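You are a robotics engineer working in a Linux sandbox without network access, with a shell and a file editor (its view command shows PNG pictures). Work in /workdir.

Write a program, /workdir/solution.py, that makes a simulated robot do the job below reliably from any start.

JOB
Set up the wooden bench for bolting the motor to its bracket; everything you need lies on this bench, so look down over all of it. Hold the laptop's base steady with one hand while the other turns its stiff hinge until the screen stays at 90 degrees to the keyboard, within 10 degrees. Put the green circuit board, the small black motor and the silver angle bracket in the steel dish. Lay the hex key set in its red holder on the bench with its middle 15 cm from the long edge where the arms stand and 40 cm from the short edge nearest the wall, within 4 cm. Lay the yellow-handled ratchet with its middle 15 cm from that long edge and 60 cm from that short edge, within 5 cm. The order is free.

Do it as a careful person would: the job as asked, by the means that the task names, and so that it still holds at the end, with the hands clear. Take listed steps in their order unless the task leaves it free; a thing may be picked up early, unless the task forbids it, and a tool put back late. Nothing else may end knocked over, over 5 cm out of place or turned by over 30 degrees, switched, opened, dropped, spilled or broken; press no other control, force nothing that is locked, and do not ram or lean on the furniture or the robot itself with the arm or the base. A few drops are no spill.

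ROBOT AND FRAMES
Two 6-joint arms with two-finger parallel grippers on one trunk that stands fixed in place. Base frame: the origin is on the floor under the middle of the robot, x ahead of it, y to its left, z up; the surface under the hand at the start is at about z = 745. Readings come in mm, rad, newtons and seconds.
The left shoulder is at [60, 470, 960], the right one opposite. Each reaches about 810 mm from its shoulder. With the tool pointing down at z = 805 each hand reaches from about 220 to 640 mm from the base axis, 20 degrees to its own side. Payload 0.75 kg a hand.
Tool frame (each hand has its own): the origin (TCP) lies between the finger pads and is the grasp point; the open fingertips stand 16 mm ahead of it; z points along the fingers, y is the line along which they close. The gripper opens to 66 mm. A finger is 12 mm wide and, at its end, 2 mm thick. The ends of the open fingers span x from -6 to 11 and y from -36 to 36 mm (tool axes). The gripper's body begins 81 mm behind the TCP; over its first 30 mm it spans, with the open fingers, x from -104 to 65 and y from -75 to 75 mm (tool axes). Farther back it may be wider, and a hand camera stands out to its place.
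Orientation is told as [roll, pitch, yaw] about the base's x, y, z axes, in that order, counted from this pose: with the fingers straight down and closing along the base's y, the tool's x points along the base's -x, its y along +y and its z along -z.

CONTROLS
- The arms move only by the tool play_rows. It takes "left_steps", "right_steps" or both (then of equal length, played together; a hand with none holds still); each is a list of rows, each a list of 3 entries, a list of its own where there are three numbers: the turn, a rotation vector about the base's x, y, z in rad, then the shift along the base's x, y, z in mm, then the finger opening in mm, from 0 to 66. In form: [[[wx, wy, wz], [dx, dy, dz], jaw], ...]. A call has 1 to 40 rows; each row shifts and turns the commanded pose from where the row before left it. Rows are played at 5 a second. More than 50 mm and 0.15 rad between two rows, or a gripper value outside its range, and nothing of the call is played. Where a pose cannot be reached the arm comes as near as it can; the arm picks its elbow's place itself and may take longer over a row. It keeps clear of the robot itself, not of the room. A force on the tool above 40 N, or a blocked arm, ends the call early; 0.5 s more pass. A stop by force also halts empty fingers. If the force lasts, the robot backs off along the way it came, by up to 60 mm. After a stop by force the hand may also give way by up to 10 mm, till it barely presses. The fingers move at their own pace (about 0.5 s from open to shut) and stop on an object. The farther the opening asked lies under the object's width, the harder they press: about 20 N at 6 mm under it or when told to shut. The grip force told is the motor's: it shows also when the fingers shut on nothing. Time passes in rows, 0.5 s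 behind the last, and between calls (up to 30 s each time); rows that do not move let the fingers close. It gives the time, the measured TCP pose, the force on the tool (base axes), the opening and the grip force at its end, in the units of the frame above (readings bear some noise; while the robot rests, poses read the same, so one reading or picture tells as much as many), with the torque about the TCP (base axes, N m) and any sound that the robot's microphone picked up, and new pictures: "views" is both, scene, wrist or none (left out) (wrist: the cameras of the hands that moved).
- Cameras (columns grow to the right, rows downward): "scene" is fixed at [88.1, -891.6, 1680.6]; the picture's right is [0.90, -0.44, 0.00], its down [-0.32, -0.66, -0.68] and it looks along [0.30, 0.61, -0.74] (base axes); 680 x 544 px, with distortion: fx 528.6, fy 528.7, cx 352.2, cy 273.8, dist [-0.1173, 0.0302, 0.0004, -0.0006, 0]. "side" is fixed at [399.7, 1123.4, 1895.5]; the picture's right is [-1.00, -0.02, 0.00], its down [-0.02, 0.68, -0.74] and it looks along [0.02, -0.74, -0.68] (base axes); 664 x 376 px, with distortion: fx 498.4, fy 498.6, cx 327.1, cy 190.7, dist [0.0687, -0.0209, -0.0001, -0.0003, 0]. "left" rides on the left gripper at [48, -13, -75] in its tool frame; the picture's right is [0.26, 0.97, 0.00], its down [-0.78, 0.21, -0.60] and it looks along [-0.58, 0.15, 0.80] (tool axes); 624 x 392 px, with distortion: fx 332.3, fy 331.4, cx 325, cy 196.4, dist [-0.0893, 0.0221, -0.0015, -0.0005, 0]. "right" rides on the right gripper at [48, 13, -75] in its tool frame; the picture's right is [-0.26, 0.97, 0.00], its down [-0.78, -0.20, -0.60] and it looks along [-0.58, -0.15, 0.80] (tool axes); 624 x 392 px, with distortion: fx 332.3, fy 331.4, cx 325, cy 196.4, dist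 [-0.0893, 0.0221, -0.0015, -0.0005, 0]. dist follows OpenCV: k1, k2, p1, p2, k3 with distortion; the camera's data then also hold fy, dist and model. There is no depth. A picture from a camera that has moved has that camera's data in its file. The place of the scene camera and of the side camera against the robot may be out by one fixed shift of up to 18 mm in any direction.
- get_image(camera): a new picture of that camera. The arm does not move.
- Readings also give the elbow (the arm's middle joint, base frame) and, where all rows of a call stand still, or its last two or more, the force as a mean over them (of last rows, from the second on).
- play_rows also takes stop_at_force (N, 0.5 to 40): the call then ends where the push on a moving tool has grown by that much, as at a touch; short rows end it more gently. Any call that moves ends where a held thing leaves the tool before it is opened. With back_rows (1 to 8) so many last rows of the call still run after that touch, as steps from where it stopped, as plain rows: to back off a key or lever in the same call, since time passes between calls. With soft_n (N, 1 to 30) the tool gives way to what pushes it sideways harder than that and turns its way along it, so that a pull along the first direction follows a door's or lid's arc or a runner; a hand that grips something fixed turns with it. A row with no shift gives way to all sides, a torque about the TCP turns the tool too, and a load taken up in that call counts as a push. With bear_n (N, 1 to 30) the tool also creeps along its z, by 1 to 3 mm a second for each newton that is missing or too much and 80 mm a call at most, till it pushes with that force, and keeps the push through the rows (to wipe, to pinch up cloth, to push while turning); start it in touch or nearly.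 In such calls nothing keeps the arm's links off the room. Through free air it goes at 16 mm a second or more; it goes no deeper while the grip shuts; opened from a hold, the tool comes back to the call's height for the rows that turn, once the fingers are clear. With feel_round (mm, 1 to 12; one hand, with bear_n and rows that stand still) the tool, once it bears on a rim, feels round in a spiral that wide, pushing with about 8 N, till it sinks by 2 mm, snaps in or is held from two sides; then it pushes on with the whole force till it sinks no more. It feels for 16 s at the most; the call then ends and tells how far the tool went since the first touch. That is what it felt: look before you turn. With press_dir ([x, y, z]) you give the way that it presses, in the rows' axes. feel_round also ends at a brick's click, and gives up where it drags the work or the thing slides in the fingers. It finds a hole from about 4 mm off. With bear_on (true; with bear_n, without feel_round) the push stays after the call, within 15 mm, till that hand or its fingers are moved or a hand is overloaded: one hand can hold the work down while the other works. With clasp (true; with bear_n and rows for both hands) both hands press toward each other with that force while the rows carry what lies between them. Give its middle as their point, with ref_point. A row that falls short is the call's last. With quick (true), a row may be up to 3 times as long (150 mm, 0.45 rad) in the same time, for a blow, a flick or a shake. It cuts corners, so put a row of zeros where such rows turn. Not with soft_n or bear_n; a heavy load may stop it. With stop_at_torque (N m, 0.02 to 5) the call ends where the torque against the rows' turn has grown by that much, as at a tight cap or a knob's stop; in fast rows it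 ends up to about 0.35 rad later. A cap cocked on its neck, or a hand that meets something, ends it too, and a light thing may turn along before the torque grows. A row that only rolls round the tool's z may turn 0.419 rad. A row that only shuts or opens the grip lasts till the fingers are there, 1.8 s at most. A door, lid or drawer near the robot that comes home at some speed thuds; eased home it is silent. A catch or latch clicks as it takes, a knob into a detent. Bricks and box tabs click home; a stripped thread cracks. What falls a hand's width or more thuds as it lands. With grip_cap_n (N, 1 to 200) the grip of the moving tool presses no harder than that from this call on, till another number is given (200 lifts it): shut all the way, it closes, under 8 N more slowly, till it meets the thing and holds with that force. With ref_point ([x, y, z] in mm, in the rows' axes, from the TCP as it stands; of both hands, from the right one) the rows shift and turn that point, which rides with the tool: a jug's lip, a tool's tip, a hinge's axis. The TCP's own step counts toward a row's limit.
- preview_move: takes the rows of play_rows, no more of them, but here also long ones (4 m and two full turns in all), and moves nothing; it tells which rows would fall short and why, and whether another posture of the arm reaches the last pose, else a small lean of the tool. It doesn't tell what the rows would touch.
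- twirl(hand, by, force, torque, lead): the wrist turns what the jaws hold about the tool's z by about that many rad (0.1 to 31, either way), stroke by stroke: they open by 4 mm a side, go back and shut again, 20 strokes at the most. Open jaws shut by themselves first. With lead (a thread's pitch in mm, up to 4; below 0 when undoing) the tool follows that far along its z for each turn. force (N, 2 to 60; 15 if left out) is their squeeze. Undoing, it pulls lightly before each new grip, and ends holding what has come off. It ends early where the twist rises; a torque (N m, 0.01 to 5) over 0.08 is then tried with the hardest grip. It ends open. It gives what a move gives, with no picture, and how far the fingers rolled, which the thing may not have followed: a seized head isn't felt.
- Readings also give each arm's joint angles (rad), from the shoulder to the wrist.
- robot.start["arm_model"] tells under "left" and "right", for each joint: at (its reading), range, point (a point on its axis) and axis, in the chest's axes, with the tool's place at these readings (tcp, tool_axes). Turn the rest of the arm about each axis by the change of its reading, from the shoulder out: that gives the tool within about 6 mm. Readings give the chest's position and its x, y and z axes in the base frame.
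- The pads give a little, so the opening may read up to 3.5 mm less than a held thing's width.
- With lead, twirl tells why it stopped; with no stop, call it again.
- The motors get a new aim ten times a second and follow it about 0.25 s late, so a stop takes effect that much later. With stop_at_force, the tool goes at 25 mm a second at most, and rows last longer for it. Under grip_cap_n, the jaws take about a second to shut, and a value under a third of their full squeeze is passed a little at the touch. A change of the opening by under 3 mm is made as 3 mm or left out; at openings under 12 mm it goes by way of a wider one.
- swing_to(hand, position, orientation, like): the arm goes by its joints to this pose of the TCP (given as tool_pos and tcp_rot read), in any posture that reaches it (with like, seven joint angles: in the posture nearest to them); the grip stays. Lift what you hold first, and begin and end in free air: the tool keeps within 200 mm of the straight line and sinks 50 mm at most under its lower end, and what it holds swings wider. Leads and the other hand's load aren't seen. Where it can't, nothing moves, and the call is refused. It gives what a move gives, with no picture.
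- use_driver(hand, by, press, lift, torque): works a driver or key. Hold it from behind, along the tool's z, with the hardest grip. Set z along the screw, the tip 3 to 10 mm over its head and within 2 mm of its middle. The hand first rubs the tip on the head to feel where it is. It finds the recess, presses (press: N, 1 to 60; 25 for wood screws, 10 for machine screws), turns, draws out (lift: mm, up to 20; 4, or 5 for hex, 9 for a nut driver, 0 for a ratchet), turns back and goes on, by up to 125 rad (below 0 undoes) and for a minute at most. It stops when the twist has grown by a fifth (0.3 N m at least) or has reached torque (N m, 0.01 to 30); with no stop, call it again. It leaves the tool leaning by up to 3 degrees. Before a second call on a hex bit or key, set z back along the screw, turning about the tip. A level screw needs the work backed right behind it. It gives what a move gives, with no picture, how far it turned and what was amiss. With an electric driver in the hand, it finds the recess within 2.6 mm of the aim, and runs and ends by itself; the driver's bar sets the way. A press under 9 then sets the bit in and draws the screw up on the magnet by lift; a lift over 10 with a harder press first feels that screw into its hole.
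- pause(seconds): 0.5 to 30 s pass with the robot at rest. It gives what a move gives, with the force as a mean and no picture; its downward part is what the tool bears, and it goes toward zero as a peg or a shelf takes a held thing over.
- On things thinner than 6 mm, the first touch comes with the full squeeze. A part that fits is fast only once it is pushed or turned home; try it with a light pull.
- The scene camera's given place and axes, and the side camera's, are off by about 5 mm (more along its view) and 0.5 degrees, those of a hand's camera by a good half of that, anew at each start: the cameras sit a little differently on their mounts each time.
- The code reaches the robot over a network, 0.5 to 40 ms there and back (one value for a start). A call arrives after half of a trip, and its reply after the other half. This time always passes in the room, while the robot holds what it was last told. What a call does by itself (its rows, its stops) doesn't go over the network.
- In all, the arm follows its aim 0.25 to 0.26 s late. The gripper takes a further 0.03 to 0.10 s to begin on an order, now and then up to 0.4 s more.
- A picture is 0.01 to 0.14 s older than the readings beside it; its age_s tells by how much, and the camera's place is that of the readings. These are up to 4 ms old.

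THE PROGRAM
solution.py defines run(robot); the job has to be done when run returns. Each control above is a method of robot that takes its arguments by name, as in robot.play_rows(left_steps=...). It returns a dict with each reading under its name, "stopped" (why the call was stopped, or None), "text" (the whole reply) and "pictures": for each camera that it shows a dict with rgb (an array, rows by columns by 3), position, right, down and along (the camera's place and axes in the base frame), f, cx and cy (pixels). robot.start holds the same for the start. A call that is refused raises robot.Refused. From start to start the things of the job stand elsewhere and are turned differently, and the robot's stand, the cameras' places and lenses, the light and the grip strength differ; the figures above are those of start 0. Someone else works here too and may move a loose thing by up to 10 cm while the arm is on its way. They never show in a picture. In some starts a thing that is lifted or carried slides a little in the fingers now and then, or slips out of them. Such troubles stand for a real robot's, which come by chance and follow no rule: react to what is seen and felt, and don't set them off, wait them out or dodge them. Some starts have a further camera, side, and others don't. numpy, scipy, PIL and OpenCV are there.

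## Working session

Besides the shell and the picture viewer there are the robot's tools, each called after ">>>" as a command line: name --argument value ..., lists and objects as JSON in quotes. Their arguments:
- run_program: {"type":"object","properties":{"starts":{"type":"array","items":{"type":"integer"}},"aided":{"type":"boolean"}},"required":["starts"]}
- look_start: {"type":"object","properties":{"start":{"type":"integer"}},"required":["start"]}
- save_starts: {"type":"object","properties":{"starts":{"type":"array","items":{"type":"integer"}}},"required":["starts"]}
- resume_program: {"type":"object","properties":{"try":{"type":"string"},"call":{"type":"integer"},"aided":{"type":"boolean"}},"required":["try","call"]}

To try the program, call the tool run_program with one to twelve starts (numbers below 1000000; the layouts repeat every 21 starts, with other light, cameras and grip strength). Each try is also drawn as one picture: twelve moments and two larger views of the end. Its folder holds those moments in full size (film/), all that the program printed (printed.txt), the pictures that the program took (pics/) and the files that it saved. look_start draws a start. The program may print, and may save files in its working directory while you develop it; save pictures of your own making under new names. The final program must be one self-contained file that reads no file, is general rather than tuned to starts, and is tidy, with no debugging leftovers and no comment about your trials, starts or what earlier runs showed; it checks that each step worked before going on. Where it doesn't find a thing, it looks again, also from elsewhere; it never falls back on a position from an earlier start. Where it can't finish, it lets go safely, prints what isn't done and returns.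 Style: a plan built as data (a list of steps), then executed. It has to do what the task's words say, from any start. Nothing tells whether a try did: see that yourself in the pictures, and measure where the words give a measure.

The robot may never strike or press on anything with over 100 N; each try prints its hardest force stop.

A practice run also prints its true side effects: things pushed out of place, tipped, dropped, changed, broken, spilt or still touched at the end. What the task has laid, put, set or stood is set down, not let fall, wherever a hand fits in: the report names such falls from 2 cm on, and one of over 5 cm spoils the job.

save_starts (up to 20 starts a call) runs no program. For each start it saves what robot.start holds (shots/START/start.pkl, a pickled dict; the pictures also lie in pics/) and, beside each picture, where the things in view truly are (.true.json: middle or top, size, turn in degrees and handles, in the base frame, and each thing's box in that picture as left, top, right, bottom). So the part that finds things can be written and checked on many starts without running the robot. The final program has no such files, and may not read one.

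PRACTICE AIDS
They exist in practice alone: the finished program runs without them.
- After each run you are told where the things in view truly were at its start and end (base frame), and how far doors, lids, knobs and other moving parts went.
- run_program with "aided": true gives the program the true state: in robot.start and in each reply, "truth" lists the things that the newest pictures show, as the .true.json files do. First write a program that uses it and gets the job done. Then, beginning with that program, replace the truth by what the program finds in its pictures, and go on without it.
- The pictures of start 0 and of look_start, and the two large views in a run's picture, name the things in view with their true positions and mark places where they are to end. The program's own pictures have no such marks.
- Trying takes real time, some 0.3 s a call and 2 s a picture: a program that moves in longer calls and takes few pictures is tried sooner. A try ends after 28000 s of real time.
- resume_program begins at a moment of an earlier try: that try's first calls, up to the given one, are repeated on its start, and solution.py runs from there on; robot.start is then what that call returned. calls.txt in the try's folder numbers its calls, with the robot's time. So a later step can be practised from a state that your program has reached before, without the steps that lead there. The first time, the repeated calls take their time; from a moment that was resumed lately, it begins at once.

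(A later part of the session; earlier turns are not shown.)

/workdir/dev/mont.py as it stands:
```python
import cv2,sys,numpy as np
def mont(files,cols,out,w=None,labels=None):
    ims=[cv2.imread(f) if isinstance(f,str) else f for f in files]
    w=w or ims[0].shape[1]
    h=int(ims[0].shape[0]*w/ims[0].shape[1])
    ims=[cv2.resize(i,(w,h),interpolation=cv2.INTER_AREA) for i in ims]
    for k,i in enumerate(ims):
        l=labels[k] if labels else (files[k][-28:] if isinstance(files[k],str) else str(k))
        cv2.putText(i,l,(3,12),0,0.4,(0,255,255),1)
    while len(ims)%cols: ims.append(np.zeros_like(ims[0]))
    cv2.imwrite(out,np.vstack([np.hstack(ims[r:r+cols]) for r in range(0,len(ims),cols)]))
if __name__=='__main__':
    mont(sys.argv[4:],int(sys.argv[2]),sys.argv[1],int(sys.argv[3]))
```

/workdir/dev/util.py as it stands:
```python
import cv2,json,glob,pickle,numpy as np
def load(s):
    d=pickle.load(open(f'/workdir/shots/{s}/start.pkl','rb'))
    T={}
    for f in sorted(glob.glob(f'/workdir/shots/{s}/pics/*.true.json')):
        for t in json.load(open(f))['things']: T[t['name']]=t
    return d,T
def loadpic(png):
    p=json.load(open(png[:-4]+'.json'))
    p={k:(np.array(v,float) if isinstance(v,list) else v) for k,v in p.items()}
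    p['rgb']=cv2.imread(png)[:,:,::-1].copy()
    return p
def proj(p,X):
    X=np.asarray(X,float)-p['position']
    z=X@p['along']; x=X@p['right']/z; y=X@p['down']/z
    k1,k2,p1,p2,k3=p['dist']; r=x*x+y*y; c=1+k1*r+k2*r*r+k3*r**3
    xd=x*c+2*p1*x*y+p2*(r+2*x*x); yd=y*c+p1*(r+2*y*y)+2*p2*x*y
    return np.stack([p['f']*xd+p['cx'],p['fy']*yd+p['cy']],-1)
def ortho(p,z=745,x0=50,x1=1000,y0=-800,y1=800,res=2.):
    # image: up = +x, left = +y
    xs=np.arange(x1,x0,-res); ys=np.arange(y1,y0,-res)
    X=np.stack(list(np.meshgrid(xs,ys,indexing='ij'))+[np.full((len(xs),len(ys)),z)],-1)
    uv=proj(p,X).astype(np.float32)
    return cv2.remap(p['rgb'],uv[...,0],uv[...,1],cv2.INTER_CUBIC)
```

```bash
cd /workdir; cat > dev/kin.py <<'E'
import numpy as np
from scipy.spatial.transform import Rotation as Rot
R0=np.diag([-1.,1,-1])
def rotof(r): return Rot.from_euler('xyz',r).as_matrix()@R0
def Rz(a): c,s=np.cos(a),np.sin(a); return np.array([[c,-s,0],[s,c,0],[0,0,1.]])
def Ry(a): c,s=np.cos(a),np.sin(a); return np.array([[c,0,s],[0,1,0],[-s,0,c]])
def Rx(a): c,s=np.cos(a),np.sin(a); return np.array([[1,0,0],[0,c,-s],[0,s,c]])
L1,L2,L3,OFF=305.94,300.,199.8,0.1974
SH={'left':np.array([60,470,960.]),'right':np.array([60,-470,960.])}
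SG={'left':-1,'right':1}
LIM=np.array([[-3.054,3.054],[-1.815,1.2217],[0.035,3.106],[-3.054,3.054],[-1.83,2.199],[-3.054,3.054]])
def fk(h,q):
    s=SG[h]; A=Rz(s*q[0])
    e=SH[h]+A@Ry(q[1]+OFF)[:,2]*L1
    F=A@Ry(q[1]+q[2]); w=e+F[:,2]*L2
    R=F@Rz(s*q[3])@Ry(q[4])@Rz(s*q[5])
    return w+R[:,2]*L3,R,e,w
def ik(h,p,R):
    s=SG[h]; d=p-R[:,2]*L3-SH[h]
    a=np.arctan2(d[1],d[0]); r=np.hypot(d[0],d[1]); D=np.hypot(r,d[2])
    if D>L1+L2-1: return None
    up=np.arctan2(r,d[2])-np.arccos((L1**2+D*D-L2**2)/(2*L1*D))
    fo=np.arctan2(r-L1*np.sin(up),d[2]-L1*np.cos(up))%(2*np.pi)
    W=(Rz(a)@Ry(fo)).T@R
    q=np.array([s*a,up-OFF,fo-up+OFF,s*np.arctan2(W[1,2],W[0,2]),np.arccos(np.clip(W[2,2],-1,1)),s*np.arctan2(W[2,1],-W[2,0])])
    return q if np.all(q>LIM[:,0]) and np.all(q<LIM[:,1]) else None
def q6(r,h): q=r[h+'_joint angles']; return np.array(q[:2]+q[3:],float)
def pose(yaw=0,tilt=0,az=0):
    "tool pointing down, leaned by tilt toward azimuth az"
    return Rot.from_rotvec(tilt*np.array([np.sin(az),-np.cos(az),0])).as_matrix()@Rz(yaw)@R0
class Arm:
    def __init__(s,robot,h):
        s.robot,s.h=robot,h; r=robot.start
        s.p=np.array(r[h+'_tool_pos']); s.R=rotof(r[h+'_tcp_rot']); s.jaw=66; s.r=r
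    def rows(s,ps):
        out=[]
        for p,R in ps:
            out.append([Rot.from_matrix(R@s.R.T).as_rotvec().tolist(),(p-s.p).tolist(),s.jaw]); s.p,s.R=p,R
        return out
    def play(s,rows,**k):
        v=k.pop('views',None)
        for i in range(0,len(rows),40):
            kk=dict(k)
            if v and i+40>=len(rows): kk['views']=v
            s.r=s.robot.play_rows(**{s.h+'_steps':rows[i:i+40]},**kk)
            if s.r['stopped']: print('STOP',s.r['text'][:600]); break
        return s.r
    def line(s,p,R=None,step=30,hold=2,**k):
        R=s.R if R is None else R; p=np.array(p,float)
        w=Rot.from_matrix(R@s.R.T).as_rotvec()
        n=max(1,int(np.ceil(max(np.linalg.norm(p-s.p)/step,np.linalg.norm(w)/.12))))
        ps=[(s.p+(p-s.p)*t,Rot.from_rotvec(w*t).as_matrix()@s.R) for t in np.arange(1,n+1)/n]
        return s.play(s.rows(ps+[ps[-1]]*hold),**k)
    def joint(s,p,R,hold=2,**k):
        p=np.array(p,float)
        a,b=ik(s.h,s.p,s.R),ik(s.h,p,R)
        if b is None: print('no ik',p); return None
        n=1
        while True:
            ps=[fk(s.h,a+(b-a)*t)[:2] for t in np.arange(n+1)/n]
            if all(np.linalg.norm(u[0]-v[0])<40 and Rot.from_matrix(u[1]@v[1].T).magnitude()<.14 for u,v in zip(ps,ps[1:])): break
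            n+=1
        return s.play(s.rows(ps[1:]+[ps[-1]]*hold),**k)
    def err(s):
        r=s.r; return np.round(np.array(r[s.h+'_tool_pos'])-s.p,1), np.round(np.degrees(Rot.from_matrix(rotof(r[s.h+'_tcp_rot'])@s.R.T).as_rotvec()),1)
E
cat > dev/t2.py <<'E'
import sys; sys.path.insert(0,'dev')
from util import *; from kin import *
for s in (0,9,14):
  d,T=load(s)
  for h in('left','right'):
    q=q6(d,h); p,R,e,w=fk(h,q); print(p-d[h+'_tool_pos'],e-d[h+'_elbow'],Rot.from_matrix(R@rotof(d[h+'_tcp_rot']).T).as_rotvec(), ik(h,p,R)-q)
print(fk('left',[0.548, 0.497, 1.285, -0.3, 1.421, 1.134])[0], Rot.from_matrix(fk('left',[0.548, 0.497, 1.285, -0.3, 1.421, 1.134])[1]@R0).as_euler('xyz'))
print(pose(0,0.5,0)[:,2])
E
python3 dev/t2.py
cat > solution.py <<'E'
import sys,pickle; sys.path.insert(0,'/workdir/dev')
from kin import *
def run(robot):
    T={t['name']:t for t in robot.start['truth']}
    L,Rr=Arm(robot,'left'),Arm(robot,'right')
    log=[]
    def shot(a,p,R,views='wrist',tag=''):
        r=a.joint(p,R,views=views,hold=3)
        if r is None: return
        print(tag,a.h,np.round(p),a.err(),r[a.h+'_force']); log.append((tag,a.h,r))
    Rr.joint([300,-500,1100],pose(0))
    for n,a in (('driver board',L),('hex key set',L),('steel parts dish',L),('angle bracket',Rr),('stepper motor',Rr)):
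        c=np.array(T[n]['centre']); y=np.radians(T[n]['yaw']); y=(y+np.pi/2)%np.pi-np.pi/2
        az=np.arctan2(*(c-SH[a.h])[1::-1])
        if n=='angle bracket': L.joint([300,470,1100],pose(0))
        shot(a,[c[0]-30,c[1],1000],pose(az),tag=n)
        shot(a,[c[0],c[1],850],pose(y),tag=n)
        shot(a,[c[0],c[1],T[n]['foot_top_z'][1]+35],pose(y),tag=n)
        shot(a,[c[0]-50*np.cos(az),c[1]-50*np.sin(az),T[n]['foot_top_z'][1]+45],pose(az,.7,az),tag=n)
        a.line([c[0]-50,c[1],1000])
    shot(Rr,[330,-480,1000],pose(0),tag='ratchet')
    shot(Rr,[400,-500,880],pose(0),tag='ratchet')
    Rr.joint([300,-500,1100],pose(0))
    shot(L,[480,50,1000],pose(-.7,.3,-.7),tag='laptop')
    shot(L,[540,20,880],pose(-.7,.6,-.7),tag='laptop')
    L.joint([300,250,1050],pose(-.7,.3,-.7))
    # look at the left gripper with the right camera
    L.joint([380,80,900],pose(0))
    shot(Rr,[330,-130,930],pose(1.3,1.0,1.3),'both',tag='grip')
    L.joint([380,80,900],pose(-np.pi/2))
    shot(Rr,[330,-130,930],pose(1.3,1.0,1.3),'both',tag='grip')
    L.jaw=0; L.line(L.p,hold=4)
    shot(Rr,[330,-130,930],pose(1.3,1.0,1.3),'both',tag='grip')
    pickle.dump(log,open('log.pkl','wb'))
E
```

```text
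[ 0.25071781 -0.01829792  0.35381929] [ 0.13545773  0.0160708  -0.15173033] [-1.90180828e-05  4.07318155e-04 -9.99915321e-04] [ 1.32272665e-16  5.55111512e-17 -4.44089210e-16  1.24508930e-18
  4.44089210e-16  1.33140027e-16]
[ 0.06054085 -0.01444518  0.08603325] [ 0.45846557  0.57735515 -0.21338354] [-0.00083357  0.00185255  0.0009781 ] [-1.11022302e-16 -2.08166817e-17  0.00000000e+00  2.98226042e-17
  0.00000000e+00 -1.11022302e-16]
[ 0.1970476  -0.11458777  0.4429311 ] [0.24532318 0.38092673 0.48358468] [-1.89903291e-03  1.17700223e-03  3.25331009e-05] [ 0.00000000e+00 -4.07660017e-16  8.88178420e-16  4.34643251e-18
 -4.44089210e-16  2.22044605e-16]
[-0.03624701  0.09273389 -0.09727815] [ 0.63880822  0.72625745 -0.39019261] [-1.52958307e-04  2.02023931e-03  5.22617270e-05] [ 0.00000000e+00  1.99840144e-15 -4.27435864e-15 -2.25514052e-17
  2.22044605e-15  0.00000000e+00]
[ 0.56026068 -0.01380587  0.01506205] [ 0.19585515 -0.46246308 -0.40999321] [-0.00196689  0.00017222  0.00103335] [ 0.00000000e+00  0.00000000e+00 -4.44089210e-16 -8.09657531e-18
  4.44089210e-16  0.00000000e+00]
[ 0.4192424  -0.09879608  0.30549434] [0.28603335 0.13194467 0.6168663 ] [-0.00125517  0.00118726  0.00218345] [ 0.00000000e+00 -5.55111512e-16  1.11022302e-15 -1.27252176e-17
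 -4.44089210e-16 -1.11022302e-16]
[499.02043131 270.44050081 941.40912092] [ 0.19009929 -0.23527015  0.50919069]
[ 0.47942554  0.         -0.87758256]
```

>>> run_program --starts '[4]' --aided true

```text
start 4: the program ran to its end; ended at 81 s after 34 calls; force stops 0; side effects: none; picture: runs/006_start4/film.png
truly, at the start (base frame, mm): laptop middle [669.0, -113.0, 754.0], turned -8.0 degrees; laptop lid middle [641.0, -308.0, 857.0], turned to 130.3 degrees (shut 0.0, open 135.0); driver board middle [370.0, 81.0, 754.0], turned -39.0 degrees; steel parts dish middle [548.0, 253.0, 767.0], turned 147.0 degrees; stepper motor middle [375.0, -264.0, 774.0], turned -124.0 degrees; angle bracket middle [390.0, -163.0, 760.0], turned 70.0 degrees; hex key set middle [230.0, 274.0, 759.0], turned -74.0 degrees; packing bench top [525.0, -75.0, 745.0], turned -90.0 degrees; ratchet middle [391.0, -413.0, 761.0], turned 38.0 degrees
truly, at the end (base frame, mm): laptop middle [669.0, -113.0, 754.0], turned -8.0 degrees; laptop lid middle [641.0, -308.0, 857.0], turned to 130.3 degrees (shut 0.0, open 135.0); driver board middle [370.0, 81.0, 754.0], turned -39.0 degrees; steel parts dish middle [548.0, 253.0, 767.0], turned 147.0 degrees; stepper motor middle [375.0, -264.0, 774.0], turned -124.0 degrees; angle bracket middle [390.0, -163.0, 760.0], turned 70.0 degrees; hex key set middle [230.0, 274.0, 759.0], turned -74.0 degrees; packing bench top [525.0, -75.0, 745.0], turned -90.0 degrees; ratchet middle [391.0, -413.0, 761.0], turned 38.0 degrees; laptop power button middle [506.0, -191.0, 764.0], slid to -0.0 (shut 0.0, open 2.0)
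truly, parts that move: laptop lid turns from 0 (shut) to 135 (open) degrees: 130.3 at the start, 130.3 to 130.3 on the way, 130.3 at the end; laptop power button slides from 0 (shut) to 2 (open) mm: -0 at the start, -0 to -0 on the way, -0 at the end
-9.8, 13.2, -3.8]
driver board left [370.  81. 850.] (array([-3.2,  0.7,  0.9]), array([-0.1, -0.2, -0.5])) [1.0, -2.5, 4.2]
driver board left [370.  81. 798.] (array([-1.8, -0.1,  0.4]), array([-0.1, -0.1, -0.3])) [2.0, -2.2, 4.2]
no ik [338.83885414 120.10221207 808.        ]
hex key set left [ 200.  274. 1000.] (array([ 0.4, -0.8, -3.4]), array([ 0.4,  0.2, -0. ])) [5.6, -10.0, 4.0]
hex key set left [230. 274. 850.] (array([ 0.8, -1.1,  4.7]), array([-0.7, -0.4, -0. ])) [0.8, -1.7, 5.4]
hex key set left [230. 274. 808.] (array([ 1.2, -1.3, 10.1]), array([-0.7, -0.4,  0.1])) [1.5, -0.9, 6.7]
no ik [197.23880198 311.77173419 818.        ]
steel parts dish left [ 518.  253. 1000.] (array([-2.2, -1.6,  1.1]), array([ 0. ,  0. , -0.4])) [-19.0, 9.5, -7.0]
steel parts dish left [548. 253. 850.] (array([-1.4,  1.6,  4.5]), array([-0.3,  0. , -0.1])) [-1.1, 0.3, 3.9]
steel parts dish left [548. 253. 823.] (array([-1.8,  1.8,  4.3]), array([-0.3,  0. , -0.1])) [-3.1, 1.2, 3.7]
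no ik [502.31328403 273.31560936 833.        ]
angle bracket right [ 360. -163. 1000.] (array([-3.9, -5.9, -0.9]), array([ 0. ,  0.9, -0.1])) [-11.3, -13.5, -4.7]
angle bracket right [ 390. -163.  850.] (array([-1.8, -0.4,  7.5]), array([ 0.6,  0.5, -0.1])) [2.6, 3.2, 5.7]
angle bracket right [ 390. -163.  810.] (array([-2. , -1.1,  6.2]), array([ 0.6,  0.3, -0.1])) [2.6, 4.3, 6.0]
no ik [ 353.39194968 -197.05658015  820.        ]
stepper motor right [ 345. -264. 1000.] (array([ 0.8, -1.2, -5.6]), array([-0.1,  1.4,  0.4])) [14.9, 11.1, 3.3]
stepper motor right [ 375. -264.  850.] (array([ 0.4, -0.7,  6. ]), array([ 0.7,  0.2, -0.1])) [3.6, 2.9, 7.4]
stepper motor right [ 375. -264.  838.] (array([-0.2, -1.5,  5.3]), array([ 0.6,  0.4, -0.1])) [2.5, 1.7, 6.7]
no ik [ 333.15385973 -291.36604729  848.        ]
ratchet right [ 330 -480 1000] (array([-0. , -0.3, -1.9]), array([0.8, 0.7, 0.4])) [15.0, -0.3, 2.8]
ratchet right [ 400 -500  880] (array([-2.1, -2.7,  4.9]), array([ 0.8, -0.4,  0.3])) [0.3, -0.3, 6.2]
laptop left [ 480   50 1000] (array([2.1, 1.8, 0.7]), array([ 0.5,  0.4, -0.1])) [-14.6, 15.1, -6.8]
laptop left [540  20 880] (array([-1.2,  0.7,  3.2]), array([ 0.2,  0.1, -0.1])) [1.7, -3.4, 5.2]
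grip right [ 330 -130  930] (array([-0.9, -1.5,  5. ]), array([0.6, 0.3, 0.5])) [2.8, 0.6, 5.9]
grip right [ 330 -130  930] (array([-1.7, -2.1,  3.6]), array([0.5, 0.5, 0.6])) [1.0, -1.0, 4.8]
grip right [ 330 -130  930] (array([-2.2, -2.3,  2.7]), array([0.4, 0.6, 0.6])) [-0.1, -2.0, 4.8]
```

```bash
cd /workdir; ls runs/006_start4/pics/*.png | wc -l; ls runs/006_start4/pics/; python3 dev/mont.py dev/m.png 3 624 $(ls runs/006_start4/pics/*_{left,right}.png | sort | sed -n 3,14p)
```

```text
29
000_left.json
000_left.png
000_right.json
000_right.png
000_scene.json
000_scene.png
000_side.json
000_side.png
002_left.json
002_left.png
004_left.json
004_left.png
005_left.json
005_left.png
008_left.json
008_left.png
009_left.json
009_left.png
010_left.json
010_left.png
013_left.json
013_left.png
015_left.json
015_left.png
016_left.json
016_left.png
020_right.json
020_right.png
022_right.json
022_right.png
023_right.json
023_right.png
026_right.json
026_right.png
027_right.json
027_right.png
028_right.json
028_right.png
031_right.json
031_right.png
032_right.json
032_right.png
035_left.json
035_left.png
037_left.json
037_left.png
041_right.json
041_right.png
041_scene.json
041_scene.png
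043_right.json
043_right.png
043_scene.json
043_scene.png
045_right.json
045_right.png
045_scene.json
045_scene.png
```

View /workdir/dev/m.png

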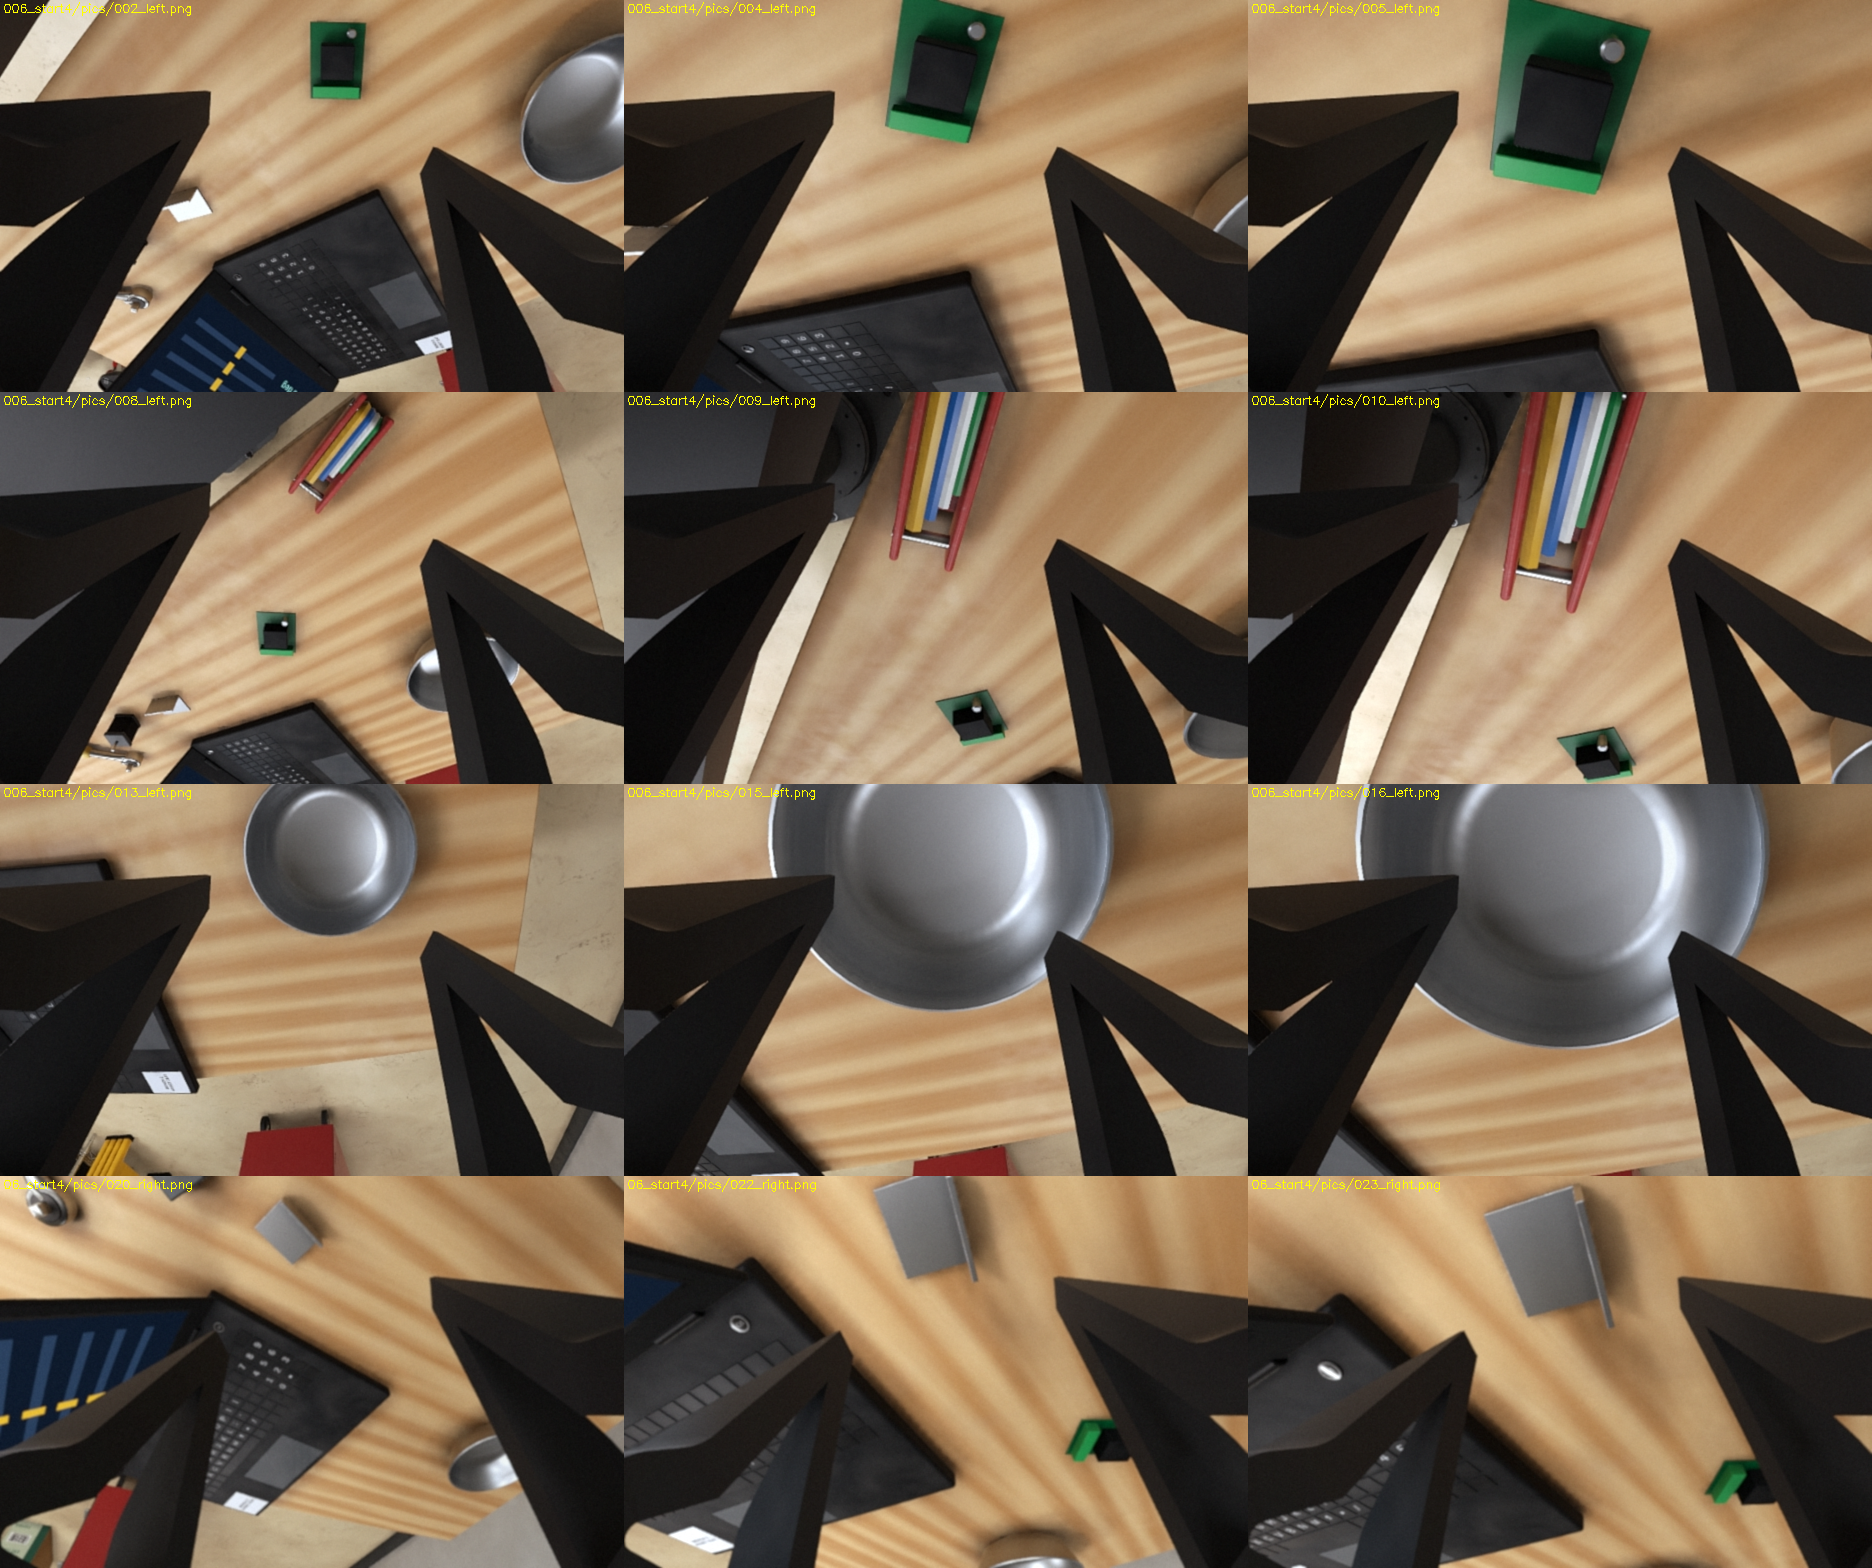

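```bash
cd /workdir; python3 dev/mont.py dev/m.png 3 624 $(ls runs/006_start4/pics/*_{left,right}.png | sort | sed -n 15,24p) runs/006_start4/pics/04[13]_scene.png
```

```text
(no output)
```

View /workdir/dev/m.png

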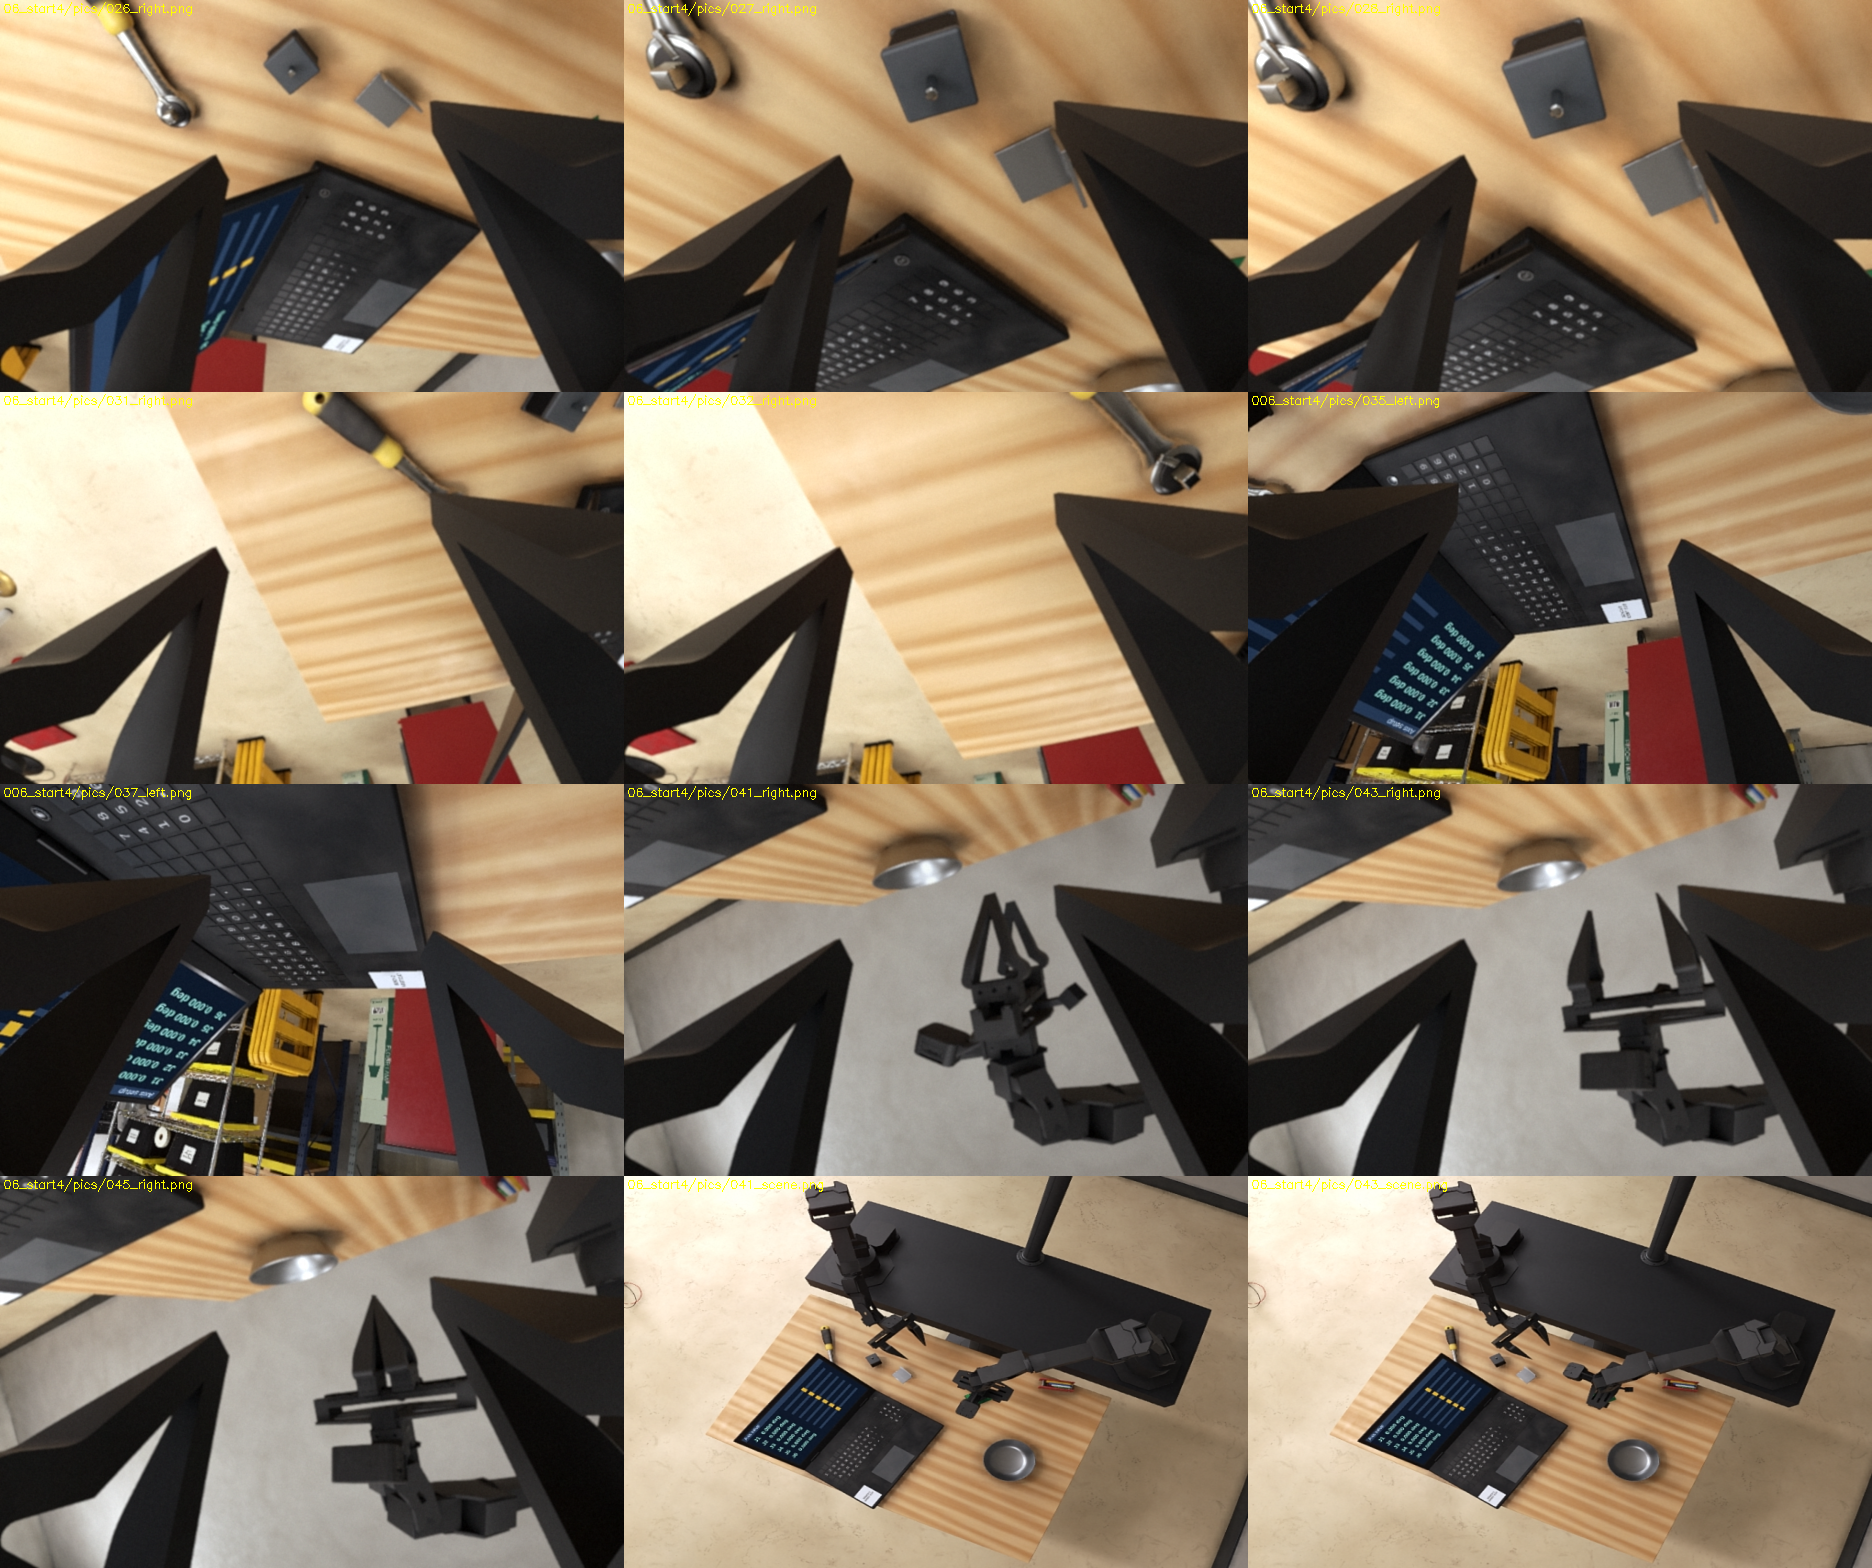

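```bash
cd /workdir; cat > dev/t3.py <<'E'
import sys; sys.path.insert(0,'dev')
from util import *; from kin import *; from mont import mont
log=pickle.load(open('runs/006_start4/log.pkl','rb'))
d,T=load(4)
def box(t,z0=None,z1=None):
    s=np.array(t['size'])/2; c=np.array(t['centre']); R=Rz(np.radians(t['yaw']))
    P=np.array([[i,j,k] for i in(-1,1) for j in(-1,1) for k in(-1,1)])*s@R.T+c
    return [(P[a],P[b]) for a in range(8) for b in range(a) if bin(a^b).count('1')==1]
def draw(im,p,segs,col,k=1):
    for a,b in segs:
        X=np.linspace(a,b,30); X=X[((X-p['position'])@p['along'])>0.55*np.linalg.norm(X-p['position'],axis=1)]
        if len(X)>1: cv2.polylines(im,[(((proj(p,X)+.5)*k-.5)*16).astype(np.int32)],False,col,1,cv2.LINE_AA,4)
if __name__=='__main__':
  ims=[]
  for tag,h,r in log:
    p=r['pictures'][h]; im=p['rgb'][:,:,::-1].copy()
    for n,t in T.items():
        if 'size' in t and 'centre' in t: draw(im,p,box(t),(255,0,255))
    ims.append(im)
  mont([ims[i] for i in (0,1,2,3,5,6,9,10,11,12,14,17)],3,'dev/m.png')
  print(log[2][2]['truth'])
E
python3 dev/t3.py | cut -c1-1500
```

```text
[{'name': 'laptop', 'centre': [669.0, -113.0, 754.0], 'size': [357.0, 250.0, 19.0], 'yaw': -8.0, 'tilt': 0, 'foot_top_z': [745.0, 764.0]}, {'name': 'laptop lid', 'centre': [641.0, -308.0, 857.0], 'handles': [[630.0, -384.0, 947.0]], 'moves': 'turns', 'axis': [0.99, -0.14, 0.0], 'pivot': [652.0, -231.0, 768.0], 'now': 130.3, 'shut_open': [0.0, 135.0]}, {'name': 'driver board', 'centre': [370.0, 81.0, 754.0], 'size': [70.0, 50.0, 18.0], 'yaw': -39.0, 'tilt': 0, 'foot_top_z': [745.0, 763.0]}, {'name': 'steel parts dish', 'centre': [548.0, 253.0, 767.0], 'size': [144.0, 140.0, 43.0], 'yaw': 147.0, 'tilt': 0, 'foot_top_z': [745.0, 788.0]}, {'name': 'stepper motor', 'centre':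 [375.0, -264.0, 774.0], 'size': [35.0, 35.0, 58.0], 'yaw': -124.0, 'tilt': 0, 'foot_top_z': [745.0, 803.0]}, {'name': 'angle bracket', 'centre': [390.0, -163.0, 760.0], 'size': [50.0, 40.0, 30.0], 'yaw': 70.0, 'tilt': 0, 'foot_top_z': [745.0, 775.0]}, {'name': 'hex key set', 'centre': [230.0, 274.0, 759.0], 'size': [105.0, 36.0, 28.0], 'yaw': -74.0, 'tilt': 0, 'foot_top_z': [745.0, 773.0]}, {'name': 'packing bench', 'top': [525.0, -75.0, 745.0], 'size': [1000.0, 600.0], 'yaw': -90.0}, {'name': 'ratchet', 'centre': [391.0, -413.0, 761.0], 'size': [199.0, 34.0, 32.0], 'yaw': 38.0, 'tilt': 0, 'foot_top_z': [745.0, 777.0], 'handles': [[349.0, -446.0, 757.0]]}, {'name': 'laptop power button', 'centre': [506.0, -191.0, 764.0], 'handles': [[506.0, -191.0, 765.0]], 'moves': 'slides', 'axis': [0.0, 0.0, -1.0], 'now': -
```

View /workdir/dev/m.png

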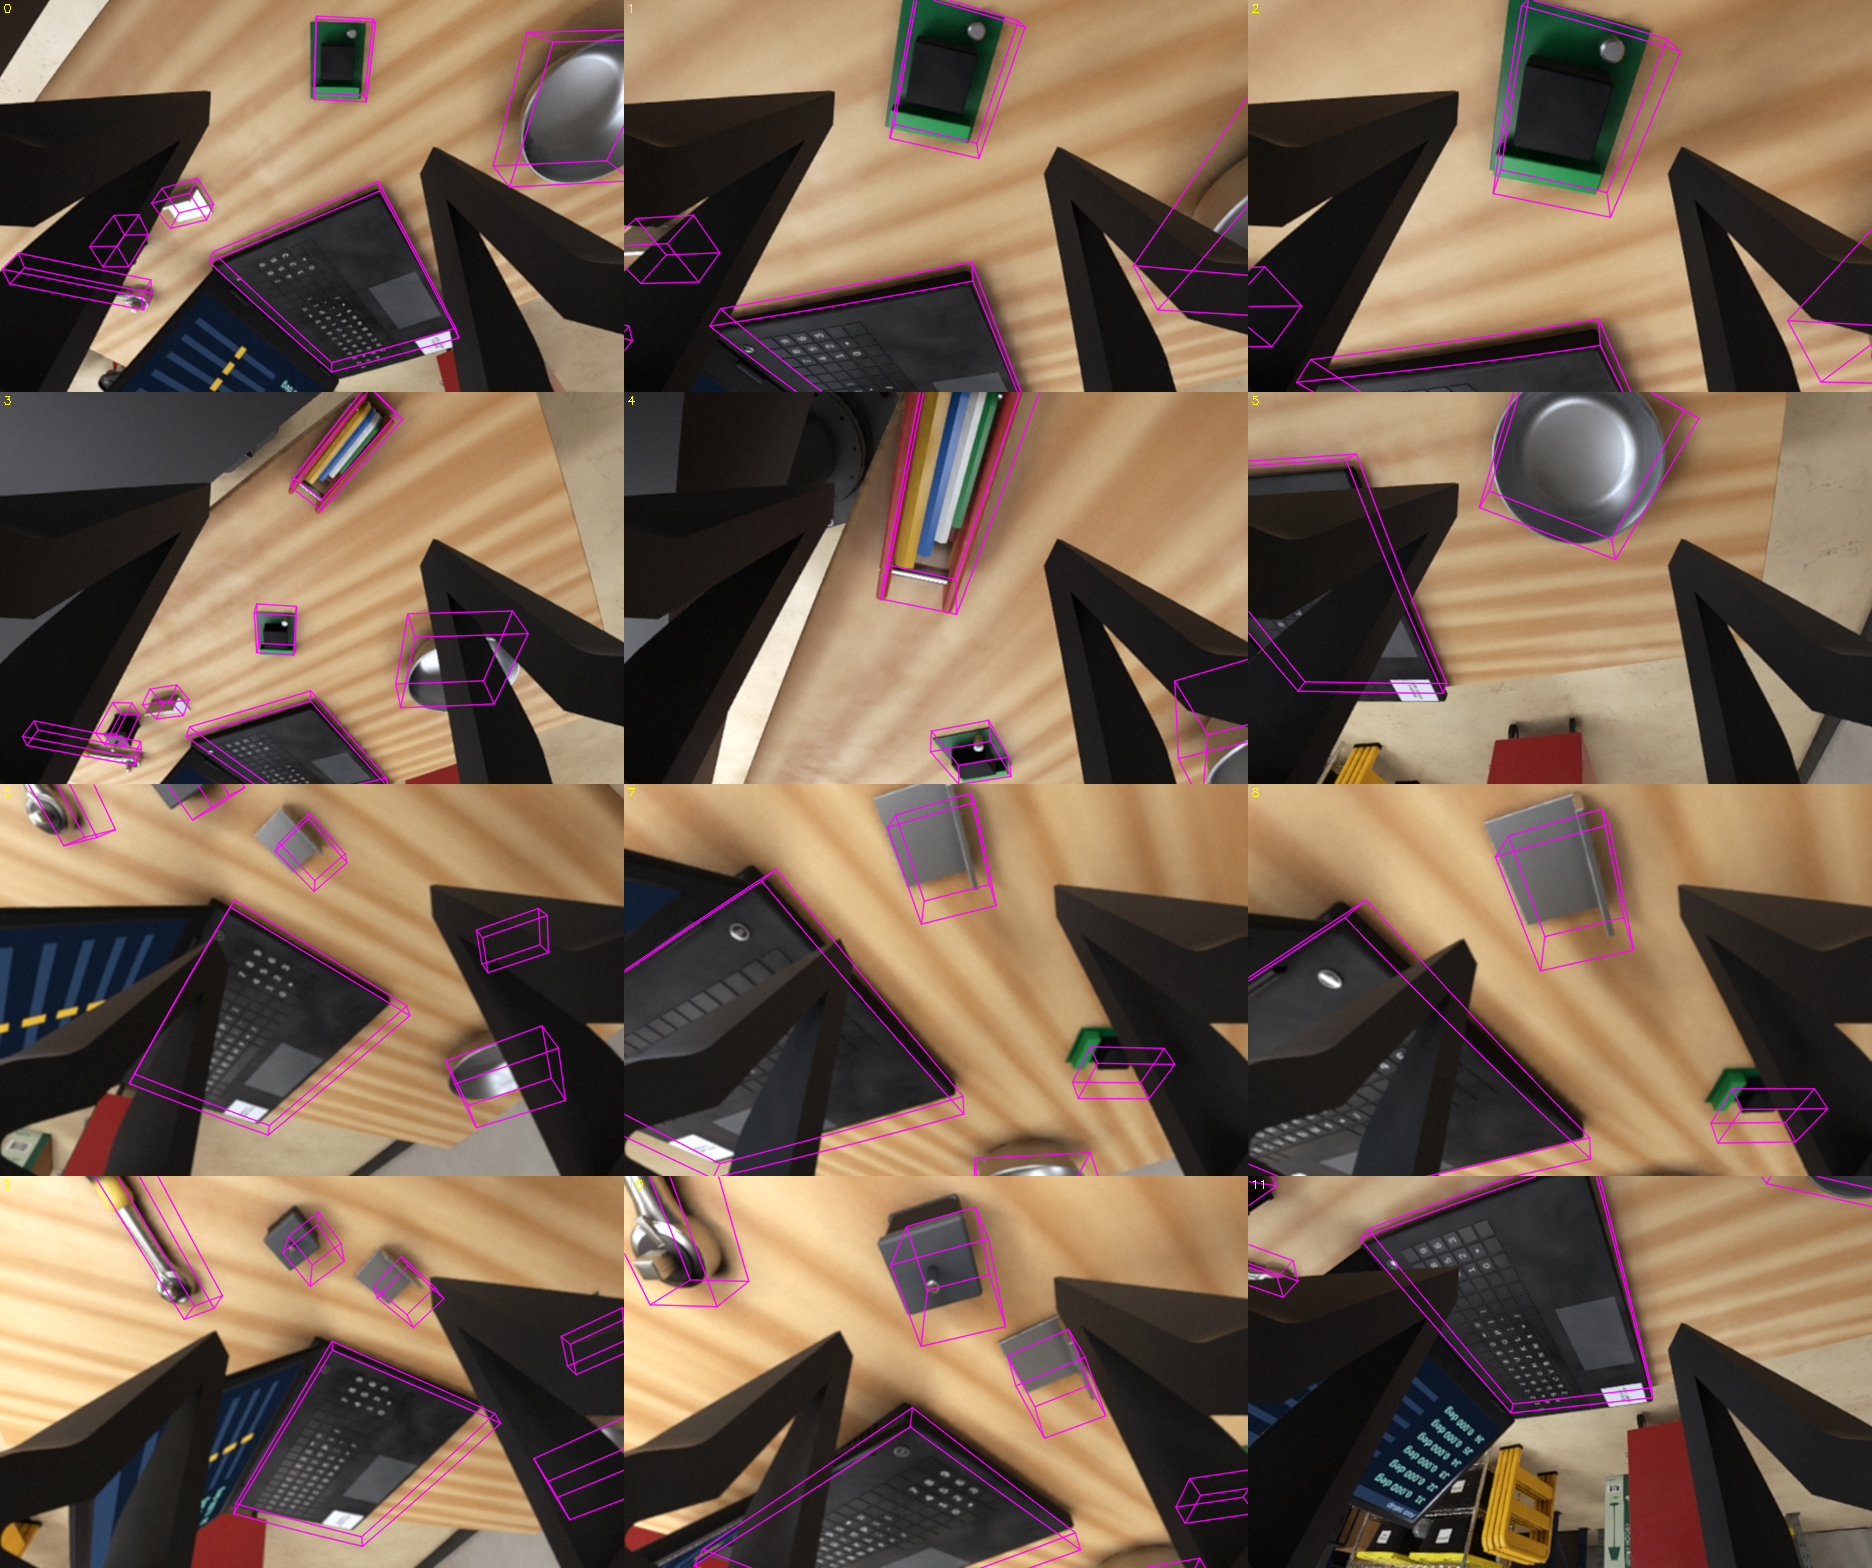

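>>> save_starts --starts '[40,41,42,43,44,45,46,47,48,49,50,51,52,53,54,55,56,57,58,59]'

```text
shots/40: start.pkl, pics/000_scene.true.json, pics/000_right.true.json, pics/000_left.true.json, pics/000_side.true.json
shots/41: start.pkl, pics/000_scene.true.json, pics/000_right.true.json, pics/000_left.true.json, pics/000_side.true.json
shots/42: start.pkl, pics/000_scene.true.json, pics/000_right.true.json, pics/000_left.true.json, pics/000_side.true.json
shots/43: start.pkl, pics/000_scene.true.json, pics/000_right.true.json, pics/000_left.true.json, pics/000_side.true.json
shots/44: start.pkl, pics/000_scene.true.json, pics/000_right.true.json, pics/000_left.true.json, pics/000_side.true.json
shots/45: start.pkl, pics/000_scene.true.json, pics/000_right.true.json, pics/000_left.true.json, pics/000_side.true.json
shots/46: start.pkl, pics/000_scene.true.json, pics/000_right.true.json, pics/000_left.true.json, pics/000_side.true.json
shots/47: start.pkl, pics/000_scene.true.json, pics/000_right.true.json, pics/000_left.true.json, pics/000_side.true.json
shots/48: start.pkl, pics/000_scene.true.json, pics/000_right.true.json, pics/000_left.true.json, pics/000_side.true.json
shots/49: start.pkl, pics/000_scene.true.json, pics/000_right.true.json, pics/000_left.true.json, pics/000_side.true.json
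shots/50: start.pkl, pics/000_scene.true.json, pics/000_right.true.json, pics/000_left.true.json, pics/000_side.true.json
shots/51: start.pkl, pics/000_scene.true.json, pics/000_right.true.json, pics/000_left.true.json, pics/000_side.true.json
shots/52: start.pkl, pics/000_scene.true.json, pics/000_right.true.json, pics/000_left.true.json, pics/000_side.true.json
shots/53: start.pkl, pics/000_scene.true.json, pics/000_right.true.json, pics/000_left.true.json, pics/000_side.true.json
shots/54: start.pkl, pics/000_scene.true.json, pics/000_right.true.json, pics/000_left.true.json, pics/000_side.true.json
shots/55: start.pkl, pics/000_scene.true.json, pics/000_right.true.json, pics/000_left.true.json, pics/000_side.true.json
shots/56: start.pkl, pics/000_scene.true.json, pics/000_right.true.json, pics/000_left.true.json, pics/000_side.true.json
shots/57: start.pkl, pics/000_scene.true.json, pics/000_right.true.json, pics/000_left.true.json, pics/000_side.true.json
shots/58: start.pkl, pics/000_scene.true.json, pics/000_right.true.json, pics/000_left.true.json, pics/000_side.true.json
shots/59: start.pkl, pics/000_scene.true.json, pics/000_right.true.json, pics/000_left.true.json, pics/000_side.true.json
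```

>>> save_starts --starts '[60,61,62,63,64,65,66,67,68,69,70,71,72,73,74,75,76,77,78,79]'

```text
shots/60: start.pkl, pics/000_scene.true.json, pics/000_right.true.json, pics/000_left.true.json, pics/000_side.true.json
shots/61: start.pkl, pics/000_scene.true.json, pics/000_right.true.json, pics/000_left.true.json, pics/000_side.true.json
shots/62: start.pkl, pics/000_scene.true.json, pics/000_right.true.json, pics/000_left.true.json, pics/000_side.true.json
shots/63: start.pkl, pics/000_scene.true.json, pics/000_right.true.json, pics/000_left.true.json, pics/000_side.true.json
shots/64: start.pkl, pics/000_scene.true.json, pics/000_right.true.json, pics/000_left.true.json, pics/000_side.true.json
shots/65: start.pkl, pics/000_scene.true.json, pics/000_right.true.json, pics/000_left.true.json, pics/000_side.true.json
shots/66: start.pkl, pics/000_scene.true.json, pics/000_right.true.json, pics/000_left.true.json, pics/000_side.true.json
shots/67: start.pkl, pics/000_scene.true.json, pics/000_right.true.json, pics/000_left.true.json, pics/000_side.true.json
shots/68: start.pkl, pics/000_scene.true.json, pics/000_right.true.json, pics/000_left.true.json, pics/000_side.true.json
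shots/69: start.pkl, pics/000_scene.true.json, pics/000_right.true.json, pics/000_left.true.json, pics/000_side.true.json
shots/70: start.pkl, pics/000_scene.true.json, pics/000_right.true.json, pics/000_left.true.json, pics/000_side.true.json
shots/71: start.pkl, pics/000_scene.true.json, pics/000_right.true.json, pics/000_left.true.json, pics/000_side.true.json
shots/72: start.pkl, pics/000_scene.true.json, pics/000_right.true.json, pics/000_left.true.json, pics/000_side.true.json
shots/73: start.pkl, pics/000_scene.true.json, pics/000_right.true.json, pics/000_left.true.json, pics/000_side.true.json
shots/74: start.pkl, pics/000_scene.true.json, pics/000_right.true.json, pics/000_left.true.json, pics/000_side.true.json
shots/75: start.pkl, pics/000_scene.true.json, pics/000_right.true.json, pics/000_left.true.json, pics/000_side.true.json
shots/76: start.pkl, pics/000_scene.true.json, pics/000_right.true.json, pics/000_left.true.json, pics/000_side.true.json
shots/77: start.pkl, pics/000_scene.true.json, pics/000_right.true.json, pics/000_left.true.json, pics/000_side.true.json
shots/78: start.pkl, pics/000_scene.true.json, pics/000_right.true.json, pics/000_left.true.json, pics/000_side.true.json
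shots/79: start.pkl, pics/000_scene.true.json, pics/000_right.true.json, pics/000_left.true.json, pics/000_side.true.json
```

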